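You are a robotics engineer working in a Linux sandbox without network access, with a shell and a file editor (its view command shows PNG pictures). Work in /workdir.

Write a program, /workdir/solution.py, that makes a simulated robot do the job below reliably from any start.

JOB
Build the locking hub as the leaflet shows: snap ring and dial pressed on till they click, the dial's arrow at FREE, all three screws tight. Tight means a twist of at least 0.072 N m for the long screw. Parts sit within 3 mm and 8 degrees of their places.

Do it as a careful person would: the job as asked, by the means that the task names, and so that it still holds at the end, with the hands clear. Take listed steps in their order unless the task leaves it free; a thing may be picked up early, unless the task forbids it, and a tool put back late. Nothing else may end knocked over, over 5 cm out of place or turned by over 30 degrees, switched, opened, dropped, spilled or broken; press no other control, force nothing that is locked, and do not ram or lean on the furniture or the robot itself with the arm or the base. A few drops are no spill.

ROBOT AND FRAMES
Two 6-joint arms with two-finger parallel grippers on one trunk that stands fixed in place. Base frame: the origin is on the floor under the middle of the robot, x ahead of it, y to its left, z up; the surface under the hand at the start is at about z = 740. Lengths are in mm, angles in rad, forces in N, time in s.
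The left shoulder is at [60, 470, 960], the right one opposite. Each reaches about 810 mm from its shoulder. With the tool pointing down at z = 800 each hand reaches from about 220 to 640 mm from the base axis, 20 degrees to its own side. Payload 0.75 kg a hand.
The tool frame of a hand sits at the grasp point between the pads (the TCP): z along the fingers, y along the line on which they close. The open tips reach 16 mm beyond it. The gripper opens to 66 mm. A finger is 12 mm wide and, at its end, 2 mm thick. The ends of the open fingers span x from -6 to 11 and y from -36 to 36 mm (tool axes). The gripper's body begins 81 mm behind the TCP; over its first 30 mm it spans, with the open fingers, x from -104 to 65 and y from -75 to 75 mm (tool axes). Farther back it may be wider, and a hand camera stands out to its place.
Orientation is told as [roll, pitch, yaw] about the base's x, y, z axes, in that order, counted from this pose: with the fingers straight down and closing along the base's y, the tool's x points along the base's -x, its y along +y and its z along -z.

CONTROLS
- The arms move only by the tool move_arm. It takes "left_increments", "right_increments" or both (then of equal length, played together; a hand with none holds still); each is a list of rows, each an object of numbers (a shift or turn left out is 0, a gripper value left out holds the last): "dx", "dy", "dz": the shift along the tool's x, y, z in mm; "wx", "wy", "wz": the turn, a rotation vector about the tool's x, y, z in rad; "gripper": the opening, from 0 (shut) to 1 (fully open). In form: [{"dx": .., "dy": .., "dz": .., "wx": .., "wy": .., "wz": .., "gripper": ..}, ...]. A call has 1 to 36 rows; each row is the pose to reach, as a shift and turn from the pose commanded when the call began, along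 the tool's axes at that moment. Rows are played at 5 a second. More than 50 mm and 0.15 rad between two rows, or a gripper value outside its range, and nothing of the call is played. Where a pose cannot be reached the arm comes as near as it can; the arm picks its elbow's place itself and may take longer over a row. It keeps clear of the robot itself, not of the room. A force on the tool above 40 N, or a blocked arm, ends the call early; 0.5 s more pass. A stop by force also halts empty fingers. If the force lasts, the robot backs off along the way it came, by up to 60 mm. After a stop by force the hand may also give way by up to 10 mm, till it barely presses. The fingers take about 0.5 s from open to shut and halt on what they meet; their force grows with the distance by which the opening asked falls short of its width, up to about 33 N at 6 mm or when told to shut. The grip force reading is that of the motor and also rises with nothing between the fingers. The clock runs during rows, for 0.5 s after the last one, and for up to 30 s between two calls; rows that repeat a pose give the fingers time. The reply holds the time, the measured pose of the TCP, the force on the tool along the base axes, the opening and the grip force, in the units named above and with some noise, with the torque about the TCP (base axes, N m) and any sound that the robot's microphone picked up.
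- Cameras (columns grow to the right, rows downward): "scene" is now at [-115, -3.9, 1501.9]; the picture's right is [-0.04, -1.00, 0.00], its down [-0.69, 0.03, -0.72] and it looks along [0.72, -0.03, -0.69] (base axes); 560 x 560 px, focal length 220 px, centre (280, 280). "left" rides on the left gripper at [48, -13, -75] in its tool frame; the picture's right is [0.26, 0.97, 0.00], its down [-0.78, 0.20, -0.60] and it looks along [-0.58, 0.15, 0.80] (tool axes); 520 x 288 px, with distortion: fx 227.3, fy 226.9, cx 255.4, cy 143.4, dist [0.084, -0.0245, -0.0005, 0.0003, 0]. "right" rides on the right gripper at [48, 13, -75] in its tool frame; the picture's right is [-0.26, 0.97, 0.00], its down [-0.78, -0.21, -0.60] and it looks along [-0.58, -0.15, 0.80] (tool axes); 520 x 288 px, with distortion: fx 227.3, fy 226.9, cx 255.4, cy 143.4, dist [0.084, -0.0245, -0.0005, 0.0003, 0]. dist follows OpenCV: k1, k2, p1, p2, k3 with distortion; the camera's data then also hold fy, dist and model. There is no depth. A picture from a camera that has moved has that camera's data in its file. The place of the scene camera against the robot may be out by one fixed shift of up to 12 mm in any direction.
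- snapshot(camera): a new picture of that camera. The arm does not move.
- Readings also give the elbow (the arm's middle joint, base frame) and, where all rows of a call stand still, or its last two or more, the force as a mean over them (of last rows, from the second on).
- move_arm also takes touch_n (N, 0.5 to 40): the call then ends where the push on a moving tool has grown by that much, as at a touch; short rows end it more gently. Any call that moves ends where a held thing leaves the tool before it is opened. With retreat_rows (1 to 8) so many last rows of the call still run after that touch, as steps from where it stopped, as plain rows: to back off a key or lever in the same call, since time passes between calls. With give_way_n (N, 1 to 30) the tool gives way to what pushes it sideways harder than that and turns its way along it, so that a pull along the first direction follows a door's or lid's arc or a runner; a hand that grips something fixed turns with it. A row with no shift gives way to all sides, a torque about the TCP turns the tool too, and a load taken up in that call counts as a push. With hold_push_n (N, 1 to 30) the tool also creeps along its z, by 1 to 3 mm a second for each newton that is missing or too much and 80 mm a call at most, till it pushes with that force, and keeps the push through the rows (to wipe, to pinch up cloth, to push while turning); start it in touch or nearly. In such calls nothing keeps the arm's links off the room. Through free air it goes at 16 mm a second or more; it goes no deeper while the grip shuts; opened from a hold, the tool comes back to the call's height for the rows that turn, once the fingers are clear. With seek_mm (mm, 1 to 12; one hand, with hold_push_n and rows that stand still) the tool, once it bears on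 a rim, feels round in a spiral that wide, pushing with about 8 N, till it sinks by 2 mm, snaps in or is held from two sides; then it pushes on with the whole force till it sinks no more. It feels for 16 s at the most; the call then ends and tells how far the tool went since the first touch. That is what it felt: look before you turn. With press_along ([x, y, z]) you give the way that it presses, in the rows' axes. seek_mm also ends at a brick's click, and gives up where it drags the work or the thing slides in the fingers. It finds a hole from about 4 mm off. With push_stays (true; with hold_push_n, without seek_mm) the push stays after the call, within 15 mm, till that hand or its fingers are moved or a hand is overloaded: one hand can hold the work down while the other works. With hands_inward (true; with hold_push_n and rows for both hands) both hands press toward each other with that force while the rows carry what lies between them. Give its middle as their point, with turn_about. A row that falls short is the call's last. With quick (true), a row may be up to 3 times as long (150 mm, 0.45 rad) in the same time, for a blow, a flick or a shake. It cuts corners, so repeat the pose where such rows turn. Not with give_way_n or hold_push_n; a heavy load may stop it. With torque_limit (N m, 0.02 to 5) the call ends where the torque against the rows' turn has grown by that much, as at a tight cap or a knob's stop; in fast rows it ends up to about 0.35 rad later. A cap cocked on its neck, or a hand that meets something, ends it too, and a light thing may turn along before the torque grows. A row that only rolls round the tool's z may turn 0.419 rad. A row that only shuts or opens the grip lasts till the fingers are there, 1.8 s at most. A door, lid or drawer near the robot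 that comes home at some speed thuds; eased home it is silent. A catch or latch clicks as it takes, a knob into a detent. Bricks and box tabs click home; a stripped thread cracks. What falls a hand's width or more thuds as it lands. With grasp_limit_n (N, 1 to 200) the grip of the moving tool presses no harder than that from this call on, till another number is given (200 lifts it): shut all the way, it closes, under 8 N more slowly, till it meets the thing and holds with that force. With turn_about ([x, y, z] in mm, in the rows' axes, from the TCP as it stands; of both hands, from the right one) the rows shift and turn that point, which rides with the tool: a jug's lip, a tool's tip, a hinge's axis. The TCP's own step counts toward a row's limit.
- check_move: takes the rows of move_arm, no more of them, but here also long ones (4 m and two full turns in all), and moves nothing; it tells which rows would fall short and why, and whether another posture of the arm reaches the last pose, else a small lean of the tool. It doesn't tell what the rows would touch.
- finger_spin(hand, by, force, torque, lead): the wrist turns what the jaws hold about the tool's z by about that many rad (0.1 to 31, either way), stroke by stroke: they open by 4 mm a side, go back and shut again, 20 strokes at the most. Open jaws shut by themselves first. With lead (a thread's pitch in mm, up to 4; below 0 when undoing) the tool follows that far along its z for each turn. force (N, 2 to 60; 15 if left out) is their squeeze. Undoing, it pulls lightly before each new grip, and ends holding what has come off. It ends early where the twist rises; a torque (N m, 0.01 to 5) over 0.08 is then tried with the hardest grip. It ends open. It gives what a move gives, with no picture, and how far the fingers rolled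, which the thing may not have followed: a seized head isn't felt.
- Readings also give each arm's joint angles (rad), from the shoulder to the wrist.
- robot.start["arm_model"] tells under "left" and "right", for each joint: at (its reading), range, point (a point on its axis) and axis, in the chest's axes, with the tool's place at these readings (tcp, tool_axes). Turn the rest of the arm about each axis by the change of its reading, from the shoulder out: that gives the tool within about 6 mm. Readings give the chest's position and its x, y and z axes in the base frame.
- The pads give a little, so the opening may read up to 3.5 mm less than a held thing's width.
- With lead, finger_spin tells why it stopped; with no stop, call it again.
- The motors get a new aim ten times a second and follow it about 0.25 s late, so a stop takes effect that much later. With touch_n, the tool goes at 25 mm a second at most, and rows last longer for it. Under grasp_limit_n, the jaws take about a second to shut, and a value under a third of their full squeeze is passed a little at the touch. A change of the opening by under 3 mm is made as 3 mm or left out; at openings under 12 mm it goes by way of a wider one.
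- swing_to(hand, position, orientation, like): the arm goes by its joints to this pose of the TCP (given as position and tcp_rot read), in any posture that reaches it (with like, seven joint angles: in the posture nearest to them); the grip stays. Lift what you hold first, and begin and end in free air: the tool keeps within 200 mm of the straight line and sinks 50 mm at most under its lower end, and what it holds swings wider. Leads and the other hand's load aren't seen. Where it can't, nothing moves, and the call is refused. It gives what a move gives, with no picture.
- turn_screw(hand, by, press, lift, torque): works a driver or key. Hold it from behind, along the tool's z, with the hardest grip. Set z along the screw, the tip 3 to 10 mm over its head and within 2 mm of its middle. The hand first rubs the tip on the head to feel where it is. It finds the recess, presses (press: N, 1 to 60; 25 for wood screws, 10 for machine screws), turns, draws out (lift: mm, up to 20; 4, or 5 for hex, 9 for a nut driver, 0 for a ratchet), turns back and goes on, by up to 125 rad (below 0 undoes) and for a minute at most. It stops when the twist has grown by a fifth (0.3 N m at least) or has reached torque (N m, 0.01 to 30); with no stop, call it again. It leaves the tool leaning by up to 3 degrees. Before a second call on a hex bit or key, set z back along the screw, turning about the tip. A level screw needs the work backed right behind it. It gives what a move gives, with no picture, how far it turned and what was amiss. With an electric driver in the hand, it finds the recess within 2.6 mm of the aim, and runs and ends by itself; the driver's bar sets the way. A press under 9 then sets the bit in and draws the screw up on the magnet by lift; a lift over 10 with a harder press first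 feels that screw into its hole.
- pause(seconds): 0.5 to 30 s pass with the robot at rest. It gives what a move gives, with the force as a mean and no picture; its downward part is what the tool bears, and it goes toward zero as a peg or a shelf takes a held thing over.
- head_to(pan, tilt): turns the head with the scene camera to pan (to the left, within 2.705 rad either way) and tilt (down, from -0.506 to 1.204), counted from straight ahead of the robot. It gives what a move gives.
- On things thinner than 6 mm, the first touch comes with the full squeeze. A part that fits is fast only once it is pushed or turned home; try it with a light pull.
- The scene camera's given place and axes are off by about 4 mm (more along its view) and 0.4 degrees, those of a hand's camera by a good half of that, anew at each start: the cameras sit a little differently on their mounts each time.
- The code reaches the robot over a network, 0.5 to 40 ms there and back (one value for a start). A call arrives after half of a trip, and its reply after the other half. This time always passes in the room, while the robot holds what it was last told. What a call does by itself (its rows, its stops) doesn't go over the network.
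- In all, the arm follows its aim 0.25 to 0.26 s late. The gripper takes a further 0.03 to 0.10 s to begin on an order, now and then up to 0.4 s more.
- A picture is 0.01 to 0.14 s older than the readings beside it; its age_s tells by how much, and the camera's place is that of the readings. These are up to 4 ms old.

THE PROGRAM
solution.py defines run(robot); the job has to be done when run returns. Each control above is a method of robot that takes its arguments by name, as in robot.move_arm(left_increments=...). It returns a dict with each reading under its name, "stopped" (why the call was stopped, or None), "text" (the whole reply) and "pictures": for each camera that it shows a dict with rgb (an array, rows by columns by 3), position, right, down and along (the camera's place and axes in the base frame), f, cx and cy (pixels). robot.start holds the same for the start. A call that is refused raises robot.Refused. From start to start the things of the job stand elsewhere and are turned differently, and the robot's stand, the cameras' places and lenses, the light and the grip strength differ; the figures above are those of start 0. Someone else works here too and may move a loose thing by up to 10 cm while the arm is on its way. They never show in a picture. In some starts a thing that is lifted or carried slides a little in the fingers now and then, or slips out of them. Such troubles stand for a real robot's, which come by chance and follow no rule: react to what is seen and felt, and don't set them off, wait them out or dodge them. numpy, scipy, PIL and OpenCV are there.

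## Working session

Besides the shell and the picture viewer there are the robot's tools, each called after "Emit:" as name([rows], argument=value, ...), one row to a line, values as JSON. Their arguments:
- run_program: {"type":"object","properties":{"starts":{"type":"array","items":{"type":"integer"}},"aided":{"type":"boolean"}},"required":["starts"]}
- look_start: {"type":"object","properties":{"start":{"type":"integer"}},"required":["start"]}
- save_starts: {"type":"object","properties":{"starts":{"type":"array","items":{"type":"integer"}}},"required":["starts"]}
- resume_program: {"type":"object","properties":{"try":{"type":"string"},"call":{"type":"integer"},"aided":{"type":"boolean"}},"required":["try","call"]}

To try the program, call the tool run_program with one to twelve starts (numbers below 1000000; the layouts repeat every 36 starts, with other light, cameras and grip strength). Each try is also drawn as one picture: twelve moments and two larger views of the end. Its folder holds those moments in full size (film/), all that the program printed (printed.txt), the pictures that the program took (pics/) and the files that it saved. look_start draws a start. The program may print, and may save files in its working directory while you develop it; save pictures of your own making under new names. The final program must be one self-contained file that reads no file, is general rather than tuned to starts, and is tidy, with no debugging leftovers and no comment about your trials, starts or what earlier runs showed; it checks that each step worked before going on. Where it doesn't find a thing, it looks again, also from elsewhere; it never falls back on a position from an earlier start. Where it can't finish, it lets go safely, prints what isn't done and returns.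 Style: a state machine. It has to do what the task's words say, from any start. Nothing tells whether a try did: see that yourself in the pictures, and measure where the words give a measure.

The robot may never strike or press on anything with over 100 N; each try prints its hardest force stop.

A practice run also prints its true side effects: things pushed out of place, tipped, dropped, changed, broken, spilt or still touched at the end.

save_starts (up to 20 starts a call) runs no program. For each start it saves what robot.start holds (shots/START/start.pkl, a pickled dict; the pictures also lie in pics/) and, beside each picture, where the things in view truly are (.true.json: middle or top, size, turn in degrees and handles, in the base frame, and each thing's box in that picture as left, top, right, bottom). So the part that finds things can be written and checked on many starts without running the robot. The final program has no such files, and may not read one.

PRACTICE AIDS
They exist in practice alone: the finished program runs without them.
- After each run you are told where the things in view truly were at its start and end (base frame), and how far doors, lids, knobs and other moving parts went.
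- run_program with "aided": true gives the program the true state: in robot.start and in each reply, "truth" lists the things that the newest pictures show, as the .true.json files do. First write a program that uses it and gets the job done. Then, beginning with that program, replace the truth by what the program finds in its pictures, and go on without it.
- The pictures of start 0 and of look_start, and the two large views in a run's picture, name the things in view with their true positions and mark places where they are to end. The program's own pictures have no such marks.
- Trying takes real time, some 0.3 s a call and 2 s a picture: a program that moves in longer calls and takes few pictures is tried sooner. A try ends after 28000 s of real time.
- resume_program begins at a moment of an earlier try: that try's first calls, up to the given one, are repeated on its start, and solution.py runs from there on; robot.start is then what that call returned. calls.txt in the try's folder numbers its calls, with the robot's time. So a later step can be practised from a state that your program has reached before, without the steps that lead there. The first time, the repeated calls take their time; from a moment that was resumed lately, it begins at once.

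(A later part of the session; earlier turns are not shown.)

```bash
cd /workdir; sed -n 1,360p src/k_job.py
```

```text
# ---------------------------------------------------------------- the job

IN_HAND = np.array([2.5, 0.5, 2.5, 0.02, 0.1, 0.04])
AT_HUB = np.array([1.5, 1.5, 1.2, 0.006, 0.006, 0.006])
STILL = np.array([0.4, 0.4, 0.4, 0.002, 0.002, 0.002])
IN_PLACE = np.array([0.8, 0.8, 0.6, 0.008, 0.008, 0.02])
SLIDES = [(0, 0, 0), (0, 0, 0.12), (0, 0, -0.12), (0, 0, 0.24), (0, 0, -0.24), (-1.5, 3, 0), (1.5, -3, 0)]
WIDE_SLIDES = list(product((-4, 0, 4), (-5, 0, 5), (-0.5, -0.33, -0.16, 0, 0.16, 0.33, 0.5)))
SWIVELS = list(product((-4, 4), (-4, 4), (-1.0, -0.85, -0.68, 0.68, 0.85, 1.0)))
NUDGES = np.array([(-0.5, 0, 0), (-1.5, 0.6, 0), (-1.5, -0.6, 0), (0.3, 0, 0), (-2.3, 0, 0), (-0.7, 1.2, 0), (-0.7, -1.2, 0)])
COVER_PUSHES = [(0, 0, -8.0), (-4.0, 0, -9.0), (-3.0, -2.5, -9.0), (-3.0, 2.5, -9.0), (3.0, 0, -9.0)]
BODY_TOP = 34.0
TWISTS = (0.14, 0.08)
DRIVER_PUSH = 9.0
PATIENCE = 14


class Job(Survey):
    """The state machine. Each state is a method that returns the next one.

    part: what is being worked on. move: how it is taken next. attempt: the move that last brought it to the hub.
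    screw: the one that the driver is set on.
    """

    def __init__(self, robot):
        super().__init__(robot)
        self.part, self.move, self.attempt, self.screw = None, None, None, None
        self.post, self.driver_rest = np.zeros(3), None

    def slack_screws(self):
        return [part for part in self.parts if part.shape is SCREW and not part.tight]

    def progress(self):
        self.setbacks, self.attempt = 0, None
        mark_point(self, 'c%d%s' % (len(self.fitted), 't' * (3 - len(self.slack_screws()))))

    # -- measuring

    def in_hand(self, arm, pictures, things=(), doubts=(), hiding=()):
        """Fits the held part, with whatever else is given; the first picture is from the holding hand."""
        part, grip, fits = arm.held.part, arm.tool @ pose(PINCH), []
        if not arm.holds():
            raise Trouble("the %s has left the fingers" % part.name)
        part.pose = arm.tool @ arm.held.pose
        doubts = {**dict(doubts), part: doubt(IN_HAND, part, grip) + doubt([0, 0, 0, 0, 0, 0.05])}
        for slides in (SLIDES, WIDE_SLIDES + SWIVELS * (part is self.driver)):
            starts = [grip @ twist([x, 0, z, 0, turn, 0]) @ inv(grip) @ part.pose for x, z, turn in slides]
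            fits += [Fit([*things, part], pictures, doubts, starts={part: start}, riding={part: pictures[0]}, hiding=hiding)
                     for start in starts]
            fit = max(fits, key=lambda fit: fit.score(part) + fit.score())
            if fit.score(part) > 0.5:
                break
        held = keep_turn(part, arm.mount @ fit.between(pictures[0], part), arm.held.pose)
        say('  hand pics', [p.index for p in pictures], 'part', np.array([fit.score(part, p) for p in pictures]), 'hub', np.array([[fit.score(t, p) for p in pictures] for t in things]).ravel(), 'w', arm.width, 'slid', np.round(untwist(inv(arm.held.pose) @ held) * DEG, 1))
        note(fit)
        arm.held.pose, part.pose = held if fit.score(part) > UNSEEN else arm.held.pose, None
        return fit

    def take_bearings(self, arm):
        """Sets an arm's belief of its place by a look at the hub; tells whether the hub was seen."""
        other = arm.partner
        place = other.tool @ other.held.pose if other.held else self.part.pose
        hiding = [] if place is None else [Thing(self.part.shape, place)] * (self.part not in self.fitted)
        camera = self.locate(arm, arm.look(other), arm.q, 14, [6, 6, 6, 0.03, 0.03, 0.03], hiding)
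        if camera is not None:
            self.calibrate()
            arm.set_trim(camera @ inv(arm.tool @ arm.mount))
        return camera is not None

    def watch(self, arm, target, unlike=None):
        """Takes the other hand to where it can watch this one at work on a point."""
        eye = arm.partner
        for _ in range(3):
            self.travel(eye, self.posts(arm, target, unlike), OPENING)
            if self.take_bearings(eye):
                self.post = eye.tool[:3, 3]
                return
            unlike = apply(eye.tool, eye.mount[:3, 3])
        raise Trouble("the hub is not seen from the side")

    def watched(self, arm):
        return norm(arm.partner.tool[:3, 3] - self.post) < 15.0

    def stereo(self, arm, earlier=()):
        """Pictures of the hub from both hands, what it is known by, the doubts about all these, and the rest of it."""
        pictures, (marks, rest) = [arm.look(), *earlier, arm.partner.look(arm)], self.landmarks()
        doubts = {mark: doubt(IN_PLACE) for mark in marks if mark.shape in (CAM, COVER)}
        doubts.update({picture: doubt(STILL if k else AT_HUB, picture, self.base.pose) for k, picture in enumerate(pictures)})
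        return pictures, marks, doubts, rest

    def adopt(self, arm, fit, pictures, marks):
        """Takes over what a fit tells of the cameras' places and of the parts on the hub."""
        for hand, picture in ((arm, pictures[0]), (arm.partner, pictures[-1])):
            hand.set_trim(fit.poses[picture] @ inv(picture.pose) @ hand.trim)
        for mark in marks:
            if fit.score(mark) > SEEN:
                mark.pose = fit.poses[mark]

    def sight(self, arm, earlier=()):
        """Measures the held part against the hub; tells how well it shows in all, and from the side."""
        pictures, marks, doubts, rest = self.stereo(arm, earlier)
        fit = self.in_hand(arm, pictures, marks, doubts, rest)
        self.adopt(arm, fit, pictures, marks)
        say('    off', np.round(self.offset(arm.tool @ arm.held.pose, 0) * DEG, 1), 'cams', *[np.round(untwist(inv(self.base.pose) @ fit.poses[p] @ inv(p.pose) @ self.base.pose) * DEG, 1) for p in pictures], truth_of(self, self.part, arm.tool @ arm.held.pose))
        return fit.score(self.part), fit.score(self.part, pictures[-1])

    def first_sight(self, arm):
        """Measures the held part over its mate: from a second side too, if the first one does not tell enough."""
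        target = self.goal(self.part, self.part.entry)[:3, 3]
        self.watch(arm, target)
        if self.part is self.driver or min(self.sight(arm)) < FAINT:
            earlier = arm.partner.look(arm)
            self.watch(arm, target, earlier.pose[:3, 3])
            if self.sight(arm, [earlier])[0] < UNSEEN:
                raise Trouble("the %s is not seen in the fingers" % self.part.name)

    def offset(self, T, height):
        """How far a pose of the part is from the one over its mate at this height."""
        return untwist(inv(self.goal(self.part, height, self.move.turn) @ self.part.nose) @ T @ self.part.nose)

    # -- handling

    def holding_at(self, T):
        """The tool's pose that gives the held part this pose, or comes as near to that as the reach allows."""
        arm, held = self.move.arm, self.move.arm.held
        pivot = rot_log((held.pose @ self.move.grip)[:3, :3])
        noses = [pose(held.nose(), rot_exp(-share * pivot) @ held.pose[:3, :3]) for share in np.linspace(0, 1, 9)]
        poses = [arm.leant(T @ held.part.nose @ inv(nose), held.nose(), held.part.give) for nose in noses]
        return next((S for S in poses if arm.slack(S) > -20), poses[0])

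    def aim(self, height):
        """The tool's pose with the held part over its mate, at a height over the flange."""
        return self.holding_at(self.goal(self.part, height, self.move.turn))

    def overlap(self):
        """How much deeper than planned the fingers hold the part."""
        return max(self.part.low - tips_height(inv(self.move.arm.held.pose)), 0)

    def lower(self, aside=(0, 0, 0)):
        """Lowers the held part on its mate as far as the fingers can follow it; tells its height over the flange."""
        arm, part = self.move.arm, self.part
        T = shifted(self.aim(part.entry), np.array(aside) - UP * part.entry)
        return arm.sink(T, arm.held.nose(), part.free + self.overlap(), part.push)

    def enter(self):
        """Sets the held part on its mate till the pictures show it lined up and in; tells its height over the flange."""
        arm, part = self.move.arm, self.part
        depth, short = min(4.5, part.entry - part.free), 4.0 if part.rod else 3.0
        self.first_sight(arm)
        for k, nudge in enumerate(min(depth / 2, 1) * NUDGES):
            entry = part.entry + self.overlap() * (part.shape is COVER)
            T, point = shifted(self.aim(entry), rot_z(arm.azimuth(arm.tool[:3, 3])) @ nudge), arm.held.nose()
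            way = arm.approach(T, point, 0.55, short)
            arm.follow([way(height) for height in np.linspace(short, -depth - 0.5, 5)[1:]], free=False)
            say('    stroke', arm.miss(T, point) @ rot_z(arm.azimuth(arm.tool[:3, 3])))
            arm.sink(T, point, 1.5 - depth, 3.0)
            seen, _ = self.sight(arm)
            off = self.offset(arm.tool @ arm.held.pose, 0)
            play = 3.5 if part.rod and off[2] < entry - 2.5 else part.play + 0.12 * k
            if seen > UNSEEN and norm(off[:2]) < play and norm(off[3:5]) < part.sway:
                height = self.lower() if part.shape is PIN else off[2]
                if height < entry - depth + 2.7 or part is self.driver:
                    return height
        raise Trouble("the %s does not go in" % part.name)

    def let_go(self, arm):
        """Opens the fingers round the held part, and takes the hand off it."""
        part = arm.held.part
        arm.relax()
        part.pose, arm.held = arm.tool @ arm.held.pose, None
        arm.grip(min(arm.width + 6, OPENING), 3)
        arm.rise(part.hull(part.pose)[:, 2].max() - tips_height(arm.tool) + 14)

    def leave(self):
        """Lets the part go at the place on the table that it was brought to."""
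        place = self.move.place
        self.let_go(self.move.arm)
        self.part.pose = pose([*self.part.pose[:2, 3], place[2, 3]], place[:3, :3])
        self.setbacks += 0.5

    # -- states: getting ready

    def prepare(self):
        """Measures the cameras and the arms, and finds everything."""
        for arm in self.arms:
            if not arm.learn_camera():
                self.overlook(arm, 260, 330)
                arm.learn_camera()
        first = self.find_base()
        for arm in (first, first.partner):
            self.gauge(arm, FAR_VIEWS, 25.0)
        self.survey()
        for arm in self.arms:
            self.gauge(arm, NEAR_VIEWS)
        mark_point(self, 'c0')
        return self.choose

    def search(self):
        """Looks for what is missing: on the table, and then on the hub if it has been there."""
        self.survey()
        if self.part.pose is not None:
            return self.plan
        self.setbacks += 2
        return self.inspect if self.attempt else self.choose

    def choose(self):
        """Takes up the next step of the leaflet."""
        self.part = next((part for part in self.parts if part not in self.fitted), None)
        if self.part is None or self.setbacks > PATIENCE:
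            return self.finish
        if self.part.shape is DIAL and self.slack_screws():
            self.part = next((screw for screw in self.slack_screws() if screw.cross is None), self.driver)
            if self.part is not self.driver:
                return self.run_down if self.part.owed > 0 else self.study
        if self.part.pose is None:
            return self.search
        if self.part is self.driver and self.driver.cross is None:
            return self.study
        on_hub = self.attempt and norm((self.part.pose - self.goal(self.part, 0))[:2, 3]) < 12 and not lying(self.part.pose)
        return self.inspect if on_hub else self.plan

    # -- states: taking a part

    def plan(self):
        """Chooses the hand and the grip."""
        part = self.part
        for arm in self.arms:
            arm.set_trim(np.eye(4))
        part.pose = self.grounded(part)
        part.low = part.lowest if self.in_store(part, part.pose) else max(part.lowest, 0.8)
        if part.shape is SCREW:
            part.mate = COVER
        if part is self.driver:
            self.move = self.driver_grip(self.slack_screws())
        elif lying(part.pose):
            ends = [part.pose, part.pose @ pose([0, 0, part.height], rot_x(np.pi))][:1 + (part.shape is PIN)]
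            self.move, part.pose = max(((self.raising(part, T), T) for T in ends), key=lambda pair: pair[0].worth)
        else:
            self.move = self.route(part)
        if self.move.worth < -1:
            return self.shove
        say('PLAN', part.name, self.move.arm.side, 'worth %.2f' % self.move.worth, 'at', np.round(part.pose[:3, 3]), 'tilt %.2f' % tilt_of(part.pose), 'lean %.2f' % np.arccos(-self.move.grip[2, 2]), 'heading', round(np.degrees(heading_of(part.pose @ self.move.grip))), 'turn', round(np.degrees(self.move.turn)), None if self.move.place is None else self.move.place[:2, 3], self.move.dragged, 't', round(REC.t))
        return self.close_in

    def shove(self):
        """Pushes a part that no hand can take to where one can."""
        part = self.part
        loose = part.pose[2, 3] < FLANGE - 5 and part is not self.driver and not self.in_store(part, part.pose)
        move = self.shoving(part) if loose and not part.leads else NO_MOVE
        if not move.arm:
            self.doubt_place(part)
            raise Trouble("no hand can take the " + part.name)
        say('SHOVE', part.name, move.arm.side, 'worth %.2f' % move.worth, part.pose[:3, 3], move.place[:3, 3], 'lean %.2f' % np.arccos(-move.grip[2, 2]))
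        arm, T, way = move.arm, part.pose @ move.grip, unit((move.place - part.pose)[:3, 3])
        self.use(arm)
        self.travel(arm, shifted(T, UP * 20), 0.0)
        arm.line(T, 5.0)
        arm.line(shifted(move.place @ move.grip, SHOVE_GAP * way), 5.0, free=False)
        arm.line(shifted(arm.tool, -SHOVE_GAP * way), 4.0)
        arm.rise(30)
        part.pose = move.place
        self.setbacks += 1
        return self.choose

    def way_up(self):
        """The direction from which the fingers come to the part."""
        return self.part.pose[:3, 2] if self.part.leans(self.part.pose) else UP

    def close_in(self):
        """Measures the part from beside it and from just over it."""
        part, arm, grip = self.part, self.move.arm, self.move.grip
        self.use(arm)
        self.travel(arm, self.vantage(arm, part, (part.pose @ grip)[:3, :3]), OPENING)
        first, clutter, before = arm.look(), [Clutter(self.blocks(part))], part.pose
        sigmas = IN_HOLDER if part is self.driver else LEANING if part.leans(before) else RESTING
        score, found = spot(part.shape, [first], [before], 18, sigmas, part.period * (part.cross is None), hiding=clutter)
        say('  first pic', first.index, 'score %.2f' % score, np.round(untwist(inv(part.pose) @ keep_turn(part, found, part.pose)) * DEG, 1), truth_of(self, part, found))
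        note_pose(first, part.shape, found)
        if score < FAINT:
            self.doubt_place(part, gone=True)
            raise Trouble("the %s is not where it was" % part.name)
        part.pose = keep_turn(part, found, before)
        change = untwist(inv(before) @ part.pose)
        if norm(change[3:]) > 0.2 or norm(change[:2]) > 10:
            self.setbacks += 1
            return self.plan if self.setbacks <= PATIENCE else self.finish
        T, up = part.pose @ grip, self.way_up()
        self.travel(arm, shifted(T, up * ((part.hull(part.pose) @ up).max() - (apply(T, PAD) @ up).min() + 16)))
        second, ray = arm.look(), unit(part.pose[:3, 3] - first.pose[:3, 3])
        doubts = {part: doubt(sigmas * [0.7, 0.7, 1, 1, 1, 0.6], part, pose(part.pose[:3, 3])),
                  first: doubt(STILL, first, part.pose)}
        starts = [{part: shifted(part.pose, ray * depth)} for depth in np.arange(-16, 17, 4)]
        starts += [{part: S, first: S @ inv(part.pose) @ first.pose}
                   for S in peaks(part.shape, second, [part.pose], 9, 2, clutter) if not part.rod]
        fit = max((Fit([part], [first, second], doubts, (6, 4, 2), start, hiding=clutter) for start in starts),
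                  key=lambda fit: fit.score(first) + fit.score(second))
        say('  second pic', second.index, 'score', np.array([fit.score(first), fit.score(second)]), np.round(untwist(inv(part.pose) @ fit.poses[part]) * DEG, 1), fit.poses[part][:3, 3])
        note(fit)
        if min(fit.score(first), fit.score(second)) < UNSEEN or fit.score() < FAINT:
            self.doubt_place(part)
            raise Trouble("the two views of the %s do not agree" % part.name)
        part.pose = keep_turn(part, fit.poses[part], part.pose)
        return self.pick

    def pick(self):
        """Takes the part and lifts it."""
        part, arm, grip = self.part, self.move.arm, self.move.grip
        T, flat, dragged = part.pose @ grip, lying(part.pose), self.move.dragged
        bearing = COVER_PUSHES if part.shape is COVER else [(0, 0, -4.0)] * bool(flat or part.low > part.lowest)
        span = 5.0 if flat and part.shape is SCREW else part.span
        arm.grip(part.opening, 1)
        way = arm.approach(T, PINCH, 0.8 if part.shape is COVER else 1.2, 8.0, 18.0, self.way_up())
        arm.follow([way(height) for height in (6, 4, 2, 0)], free=not bearing)
        for force in bearing:
            arm.press(shifted(T, UP * (arm.miss(T, PINCH)[2] - 1.0)), PINCH, rot_z(heading_of(T)) @ force, rows=2)
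            say('  miss', force, arm.miss(T, PINCH))
            if arm.miss(T, PINCH)[2] < 0.3:
                break
        if not bearing: say('  miss', arm.miss(T, PINCH))
        if arm.grip(0, grasp_limit_n=10.0 if dragged else part.squeeze):
            arm.grip(0)
        if bearing and not dragged:
            arm.relax()
        say('  width', arm.width, 'force', arm.squeeze)
        shallow = part.shape is COVER and arm.width < 39.6 and not dragged
        if abs(arm.width - span + 1.0) > np.clip(0.22 * span, 1.7, 3.5) + 2.5 * dragged or arm.squeeze < 4.0 or shallow:
            self.doubt_place(part)
            raise Trouble("the fingers missed the " + part.name)
        held = inv(arm.tool) @ part.pose
        held[1, 3] -= apply(held @ grip, PINCH)[1]
        lift, arm.held, part.pose = self.lift(part), Hold(part, held, arm.width), None
        part.leads, part.dropped = [], False
        if dragged:
            return self.drag
        if part is self.driver:
            self.driver_rest, part.cross, self.setbacks = (arm.q, held), None, self.setbacks + 1
        arm.rise(lift)
        self.in_hand(arm, [arm.look()])
        return self.next_screw if part is self.driver else self.insert if self.move.place is None else self.set_down

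    def drag(self):
        """Draws the part over the table to where it can be lifted."""
        arm = self.move.arm
        T = self.move.place @ inv(arm.held.pose)
        path = arm.line_path(arm.tool, shifted(T, UP * (arm.tool[2, 3] - 1.0 - T[2, 3])), 6.0)
        poses = np.array([arm.tool, *map(arm.true_pose, path)])
        arm.sweep(poses[1:first_of(arm.slack(poses) < min(arm.slack(arm.tool), 0) - 4.0)], PINCH, -UP * 4.0)
        self.move.place = pose(self.move.place[:3, 3], rot_z(yaw_of(arm.tool @ arm.held.pose)))
        self.leave()
        return self.choose

    def set_down(self):
        """Puts the part on the table, to be taken anew."""
        arm, place = self.move.arm, self.move.place
        self.use(arm)
        arm.set_trim(np.eye(4))
        self.travel(arm, self.holding_at(shifted(place, UP * 18)))
        self.in_hand(arm, [arm.look()])
```

```bash
cd /workdir; sed -n 360,700p src/k_job.py
```

```text
        self.in_hand(arm, [arm.look()])
        arm.sink(self.holding_at(place), arm.held.pose[:3, 3], -8.0, 3.0)
        self.leave()
        return self.choose

    # -- states: fitting a part

    def insert(self):
        """Enters the held part and lowers it."""
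        arm, part = self.move.arm, self.part
        mark_point(self, 'h%d' % len(self.fitted))
        part.presses, part.coaxed, arm.heard, self.attempt = 0, 0, False, self.move
        self.move.axes = (self.goal(part, 0, self.move.turn) @ self.move.grip)[:3, :3]
        self.travel(arm, self.aim(part.entry + 13))
        self.enter()
        if part.shape is SCREW:
            return self.feed
        if part.free < part.entry and part.shape is not PIN:
            self.lower()
        mark_point(self, 'i%d' % len(self.fitted))
        self.let_go(arm)
        return self.inspect

    def feed(self):
        """Takes a screw on through the body, drawing the cover's hole over the body's on the way."""
        arm, screw = self.move.arm, self.part
        arm.sink(self.aim(0), arm.held.pose[:3, 3], BODY_TOP + 10, 3.0)
        screw.mate = BASE
        for k in range(8):
            aside = polar(0.45 * k ** 0.5, 2.4 * k)
            arm.line(shifted(self.aim(BODY_TOP + 8), aside), 1.5, free=False)
            self.sight(arm)
            arm.line(shifted(self.aim(BODY_TOP + 3), aside), 1.5, free=False)
            if self.lower(aside) < BODY_TOP - 5:
                self.let_go(arm)
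                return self.inspect
        raise Trouble("the screw does not find the body's hole")

    def inspect(self):
        """Measures how the part sits on the hub."""
        self.move = self.attempt
        arm, part = self.move.arm, self.part
        home = self.goal(part, part.seat, self.move.turn)
        top, part.pose = apply(home, [0, 0, part.height]), home if part.pose is None else part.pose
        if not self.watched(arm):
            self.use(arm)
        self.travel(arm, watch_pose(arm, self.move.axes, top, 140 + part.radius, self.blocks()), OPENING)
        if not self.watched(arm):
            self.watch(arm, top)
        pictures, marks, doubts, rest = self.stereo(arm)
        part.pose = home
        doubts[part] = doubt([2, 2, 12, 0.1, 0.1, 0.1])
        level = [shifted(home, UP * z) for z in np.arange(0, min(part.entry - part.seat, 40) + 3, 3.0)]
        hanging = [level[max(len(level) - k, 0)] @ pose(R=R) for R in TILTS[:8] for k in (2, 4) if not part.rod]

        def best_fit(starts):
            return max((Fit([*marks, part], pictures, doubts, starts={part: start}, hiding=rest) for start in starts),
                       key=lambda fit: fit.score(part) + fit.score())

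        fit = best_fit(level + hanging)
        if part.shape in (COVER, DIAL):
            fit = best_fit(fit.poses[part] @ pose(R=rot_z(turn)) for turn in np.arange(0, 2 * np.pi, 0.2))
        note(fit)
        self.adopt(arm, fit, pictures, marks)
        say('  inspect pics', [p.index for p in pictures], 'part', np.array([fit.score(part, p) for p in pictures]), 'hub', np.array([[fit.score(t, p) for p in pictures] for t in marks]).ravel(), 'off', np.round(untwist(inv(home) @ keep_turn(part, fit.poses[part], home)) * DEG, 1), truth_of(self, part, home))
        score = min(fit.score(part, picture) for picture in pictures) if part.dropped else fit.score(part)
        part.pose = keep_turn(part, fit.poses[part], home) if score > UNSEEN else None
        mark_point(self, 'n%d' % len(self.fitted))
        if part.pose is None:
            raise Trouble("the %s is not seen on the hub" % part.name)
        return self.judge

    def judge(self):
        """Decides what the part on the hub still needs."""
        part = self.part
        off = self.offset(part.pose, part.seat)
        pressed_home = self.move.arm.heard or part.shape is PIN and part.presses > 1
        centred = norm(off[:2]) < part.play + 1.5 and norm(off[3:5]) < 0.15
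        lined_up = centred and abs(off[5]) < (0.1 if part.shape is not DIAL else 0.125 if pressed_home else 0.07)
        seated = lined_up and off[2] < (16.0 if part.shape is SCREW else 4.5 if pressed_home else 2.5)
        if seated and (pressed_home or not part.force or part.presses > 3):
            if part.shape not in (CAM, COVER, DIAL):
                part.pose = self.goal(part, part.seat, self.move.turn)
            self.fitted.append(part)
            self.progress()
            return self.choose
        self.setbacks += 0.5
        say('  JUDGE not seated', np.round(off * DEG, 1))
        if self.setbacks > PATIENCE:
            return self.finish
        if lined_up and part.force and part.pose[2, 3] < FLANGE + part.entry - 3 * (part.shape is SNAP_RING):
            return self.press
        if part.shape is COVER and norm(off[:2]) < 7:
            return self.align if centred else self.coax
        return self.coax if part.sway > 0.2 and norm(off[:2]) < 7 and part.coaxed < 3 else self.plan

    def coax(self):
        """Draws a ring or the cover, which hangs on its mate, toward its high side with the shut fingertips."""
        arm, part, R = self.move.arm, self.part, self.move.axes
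        centre, tip = apply(part.pose, [0, 0, part.height]), fingertip(R)
        way = unit(((self.goal(part, 0) - part.pose @ part.nose)[:3, 3] - 20 * part.pose[:3, 2]) * [1, 1, 0])
        T = pose([*centre[:2], max(centre[2], FLANGE + 33)] - R @ tip, R)
        self.travel(arm, shifted(T, UP * 16), 0.0)
        arm.approach(T, tip, 0.8)
        for place in (T, shifted(T, way * (part.shape.tubes[0, 3] + 3.0))):
            arm.line(shifted(place, UP * arm.miss(place, tip)[2]), 2.0, free=False)
            arm.sink(place, tip, -12.0, 3.0)
            arm.relax()
        arm.rise(22)
        part.coaxed += 1
        return self.inspect

    def align(self):
        """Turns the cover by a screw hole, with a corner of the shut fingertips, till it drops over the clutch ring's lugs."""
        arm, cover = self.move.arm, self.part
        error, (hole, R) = self.offset(cover.pose, cover.seat)[5], self.cover_handle(arm, cover)
        tip, turn = fingertip(R), np.clip(-error - 0.03 * np.sign(error), -0.5, 0.5)
        T = pose(apply(cover.pose, hole) - R @ tip, R)
        self.travel(arm, shifted(T, UP * 16), 0.0)
        arm.approach(T, tip, 0.7)
        arm.sink(T, tip, -10.0, 3.0)
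        say('ALIGN error %.1f' % np.degrees(error), 'hole', hole, 'heading %.0f lean %.2f' % (np.degrees(heading_of(T)), np.arccos(-R[2, 2])), 'miss', arm.miss(T, tip))
        arm.draw(T, tip, rot_z(yaw_of(cover.pose)) @ (rot_z(turn) @ hole - hole), 4.0)
        arm.relax()
        arm.rise(22)
        return self.inspect

    def press(self):
        """Presses the part home with the fingertips."""
        arm, part, R = self.move.arm, self.part, self.move.axes
        tip = fingertip(R)
        T = pose(apply(part.pose, [0, 0, part.height]) - R @ tip, R)
        self.travel(arm, shifted(T, UP * 16), 20.0 if part.shape is SNAP_RING else 0.0)
        way = arm.approach(T, tip, 0.6)
        arm.follow([way(height) for height in (1.5, 0, -1.5)], free=False)
        for force in np.linspace(8, part.force, 6):
            stopped = arm.press(shifted(T, UP * (arm.miss(T, tip)[2] - 1.0)), tip, -UP * force, rows=2)
            say('    poke %.0f' % force, arm.miss(T, tip) @ rot_z(arm.azimuth(T[:3, 3])), 'F', np.round(arm.force @ rot_z(arm.azimuth(T[:3, 3]))), extra(arm.reply)[:80])
            if arm.heard or stopped:
                break
        part.presses += 1
        self.setbacks += 0.5
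        arm.relax()
        arm.rise(20)
        return self.inspect

    # -- states: the screws

    def run_down(self):
        """Runs a screw down with the fingers, stroke by stroke."""
        screw = self.part
        arm, poses = self.finger_stroke(screw)
        if len(poses) < 6:
            raise Trouble("no hand can turn the screw")
        head, poses = apply(inv(poses[0]) @ screw.pose, [0, 0, 62]), poses[::2]
        self.use(arm)
        self.travel(arm, shifted(poses[len(poses) // 2], UP * 30), OPENING)
        self.take_bearings(arm)
        arm.follow([arm.joints(shifted(T, UP * 22)) for T in poses[len(poses) // 2::-1]], FINGER_GAP)
        way = arm.approach(poses[0], head, 1.0, 11.0, 20.0)
        arm.follow([way(height) for height in (8, 5, 2, 0)], grasp_limit_n=200)
        misses, lift = 0, 0.0
        while screw.owed > 0 and misses < 6:
            start, stroke = heading_of(arm.tool), [arm.joints(shifted(T, UP * lift)) for T in poses]
            m0 = arm.miss(poses[0], head)
            stopped = arm.follow([stroke[0], *stroke], 0.0, free=False)
            held, slipped = 6.2 < arm.width < 10.2 and not stopped, "left the tool" in (stopped or "")
            screw.owed -= max(wrap(start - heading_of(arm.tool)), 0.2) * (held or slipped)
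            screw.owed *= not (slipped and screw.owed < 4.0)
            misses += not held
            say('    turn owed %.1f' % screw.owed, 'm0', np.round(m0, 1), 'm1', np.round(arm.miss(poses[-1], head), 1), 'w', arm.width, 'F', np.round(arm.force), 'lift %.1f' % lift, 'real %.0f' % (_time.time() - _t0))
            arm.follow([stroke[-1]] * 2 + (stroke[::-1] if screw.owed > 0 else []), FINGER_GAP, free=False)
            lift = np.clip(lift - 0.5 * arm.miss(poses[0], head)[2], -3.0, 2.0)
        arm.rise(25)
        arm.look(); say('   ', truth_of(self, screw, screw.pose))
        mark_point(self, 'r%d' % self.parts.index(screw))
        if screw.owed > 0:
            raise Trouble("the fingers do not get hold of the screw")
        return self.choose

    def study(self):
        """Looks down on a screw, or on the driver in its holder, to see how its cross is turned."""
        part = self.part
        top = apply(part.pose, [0, 0, part.height])
        views = {arm: self.views_down(arm, top) for arm in self.arms}
        arm = min(views, key=lambda arm: min((cost for cost, _ in views[arm]), default=np.inf))
        self.use(arm)
        arm.set_trim(np.eye(4))
        self.travel(arm, ranked(views[arm]), OPENING)
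        if part is self.driver:
            picture = arm.look()
            score, found = spot(DRIVER, [picture], [part.pose], 12, IN_HOLDER * [1, 1, 1, 1, 1, 5], part.period)
            note_pose(picture, DRIVER, found)
            clear, cross = score > UNSEEN, yaw_of(found)
            say('STUDY driver pic', picture.index, 'score %.2f' % score, 'change %.0f' % np.degrees(wrap(cross - yaw_of(part.pose), part.period)), 'cross %.0f' % np.degrees(cross), 'cost %.2f' % min(c for c, _ in views[arm]))
            part.pose = part.pose @ pose(R=rot_z(clear * wrap(cross - yaw_of(part.pose), part.period)))
        else:
            self.take_bearings(arm)
            picture = arm.look()
            score, cross = cross_in(picture, top)
            note_pose(picture, SCREW, part.pose)
            say('STUDY', self.parts.index(part), arm.side, 'pic', picture.index, 'score %.2f' % score, 'cross %.0f' % np.degrees(cross), 'cost %.2f' % min(c for c, _ in views[arm]), truth_of(self, part, part.pose))
            clear, cross = score > SEEN, cross + self.chance.normal(0, 0.07 * max(part.tries - 2, 0))
        if clear or self.setbacks > 2:
            part.cross = cross
        self.setbacks += not clear
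        return self.choose

    def next_screw(self):
        """Chooses the screw that suits the grip on the driver best; if none does, the driver is put back."""
        arm = self.move.arm
        odds = [(screw.prospect(self.driver_arc(arm, screw))[0], screw) for screw in self.slack_screws() if screw.cross is not None]
        say('  odds', [(self.parts.index(s), round(o, 2)) for o, s in odds], 'pivot %.2f' % norm(rot_log((arm.held.pose @ self.move.grip)[:3, :3])))
        best, self.screw = best_of(odds)
        return self.tighten if best > 0.08 and tilt_of(arm.held.pose @ self.move.grip) < 0.3 else self.stow

    def tighten(self):
        """Sets the driver on the screw a little short of the recess's turn, and sweeps it round."""
        arm, driver, screw = self.move.arm, self.driver, self.screw
        self.move.turn = yaw_of(screw.prospect(self.driver_arc(arm, screw))[1]) - yaw_of(self.base.pose)
        driver.home, screw.tries = screw.home, screw.tries + 1
        turns = yaw_of(self.driver_arc(arm, screw))
        mark_point(self, 'd%d_%d' % (self.parts.index(screw), screw.tries))
        say('TIGHTEN', self.parts.index(screw), 'arc', round(np.degrees(SWING_STEP * len(turns))), 'from', round(np.degrees(turns[0])), 'start', round(np.degrees(self.move.turn + yaw_of(self.base.pose))), 'cross', round(np.degrees(screw.cross)), truth_of(self, screw, screw.pose))
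        if screw.tries % 2 == 0:
            screw.cross, screw.owed = None, 4 * np.pi * (screw.tries % 6 == 0)
        self.travel(arm, self.aim(driver.entry + 13))
        screw.tight = self.enter() < driver.entry + 2.5 and self.twist()
        arm.relax()
        arm.rise(18)
        self.use(arm)
        self.in_hand(arm, [arm.look()]); say('   tight', screw.tight, truth_of(self, screw, screw.pose))
        if screw.tight:
            self.progress()
        return self.next_screw

    def twist(self):
        """Sweeps the driver round under a push; tells whether the twist rose to its limit, twice at the same turn."""
        arm, driver, stops = self.move.arm, self.driver, []
        self.park(arm.partner)
        tip, places = arm.held.pose[:3, 3], self.driver_arc(arm, self.screw)
        height = min(arm.sink(self.aim(driver.entry), tip, -2.5, 6.0), 0.5)
        poses, turns = shifted(places @ inv(arm.held.pose), UP * (height - 0.7)), yaw_of(places)
        while len(stops) < 8 and len(poses):
            here = yaw_of(arm.tool @ arm.held.pose)
            ahead = poses[abs(wrap(turns - here)).argmin():][:36]
            arm.press(ahead[0], tip, -UP * DRIVER_PUSH, rows=2)
            stopped = arm.sweep(ahead[1:], tip, -UP * DRIVER_PUSH, torque_limit=TWISTS[len(stops) % 2])
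            stops.append(yaw_of(arm.tool @ arm.held.pose))
            say('    swept from %.0f to %.0f of %.0f' % (np.degrees(here), np.degrees(stops[-1]), np.degrees(turns[-1])), 'tip', np.round(apply(inv(self.goal(driver, 0)) @ arm.tool, tip), 1), 'h %.1f' % (apply(ahead[0], tip)[2] - FLANGE), 'tq', arm.reply[arm.side + '_ft_torque'], 'F', np.round(arm.force), 'w', arm.width)
            if "torque" not in (stopped or ""):
                break
            if len(stops) > 1 and abs(wrap(stops[-1] - stops[-2])) < 0.35:
                return True
        return False

    def stow(self):
        """Puts the driver back in its holder."""
        arm, (q, held) = self.move.arm, self.driver_rest
        self.use(arm)
        arm.set_trim(np.eye(4))
        rest = arm.true_pose(q) @ held
        self.travel(arm, self.holding_at(shifted(rest, UP * 54)))
        for k in range(12):
            self.in_hand(arm, [arm.look()])
            T, tip = self.holding_at(shifted(rest, polar(1.4 * k ** 0.5, 2.4 * k))), arm.held.pose[:3, 3]
            arm.approach(shifted(T, UP * 39), tip, 0.8)
            if arm.sink(T, tip, 2.0, 3.0) < 12.0:
                self.let_go(arm)
                arm.look(); say('   stowed', truth_of(self, self.driver, self.driver.pose))
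                return self.choose
        raise Trouble("the driver does not go into its holder")

    # -- states: setbacks, and the end

    def recover(self):
        """Frees the hands after a setback. A part that is still held is tried again or put down."""
        for arm in self.arms:
            arm.grip(None)
            if not arm.holds():
                if arm.held:
                    place = self.goal(self.part, self.part.entry)
                    over_hub = self.attempt is self.move and norm((arm.tool @ arm.held.pose - place)[:2, 3]) < 20
                    self.part.pose, self.part.dropped, arm.held = place if over_hub else None, True, None
                arm.grip(min(arm.width + 8, OPENING))
            arm.unwind()
            if arm.tool[2, 3] < 900:
                arm.line(arm.raised(arm.tool, arm.tool[2, 3] + 35), 6.0)
        holding = any(arm.held for arm in self.arms)
        if self.setbacks > PATIENCE + 3 * holding:
            return self.finish
        if not self.floors:
            return self.prepare
        if not holding:
            if self.setbacks % 4 >= 3:
                self.survey()
            return self.choose
        if self.part is self.driver:
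            return self.stow
        if self.part.shape is SCREW:
            self.part.mate = COVER
            return self.insert
        way_down = self.way_down(self.move.arm, inv(self.move.arm.held.pose) if self.part.rod else self.move.grip)
        if self.move.place is None and (way_down.worth < 0 or self.part.rod and self.setbacks < 3):
            return self.insert
        self.move = way_down if way_down.worth >= 0 else self.move
        return self.set_down

    def finish(self):
        """Lets go of what is still held, on whatever is under it, and takes the hands away."""
        for arm in self.arms:
            if arm.held:
                arm.sink(arm.tool, PINCH, TABLE - arm.tool[2, 3], 3.0)
                self.let_go(arm)
            self.park(arm)
        return None

    def report(self):
        undone = ["the %s is not fitted" % part.name for part in self.parts if part not in self.fitted]
        undone += ["a screw is not tight" for screw in self.slack_screws() if screw in self.fitted]
        print("Not done: %s." % "; ".join(undone) if undone else "The hub is built.")


def run(robot):
    job = Job(robot)
    state = job.prepare
    while state:
        try:
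            state = state()
        except (Trouble, robot.Refused, np.linalg.LinAlgError) as trouble:
            print("Setback: %s." % trouble)
            job.setbacks += 1
            state = job.recover if job.setbacks < PATIENCE + 8 else None
    job.report()
```

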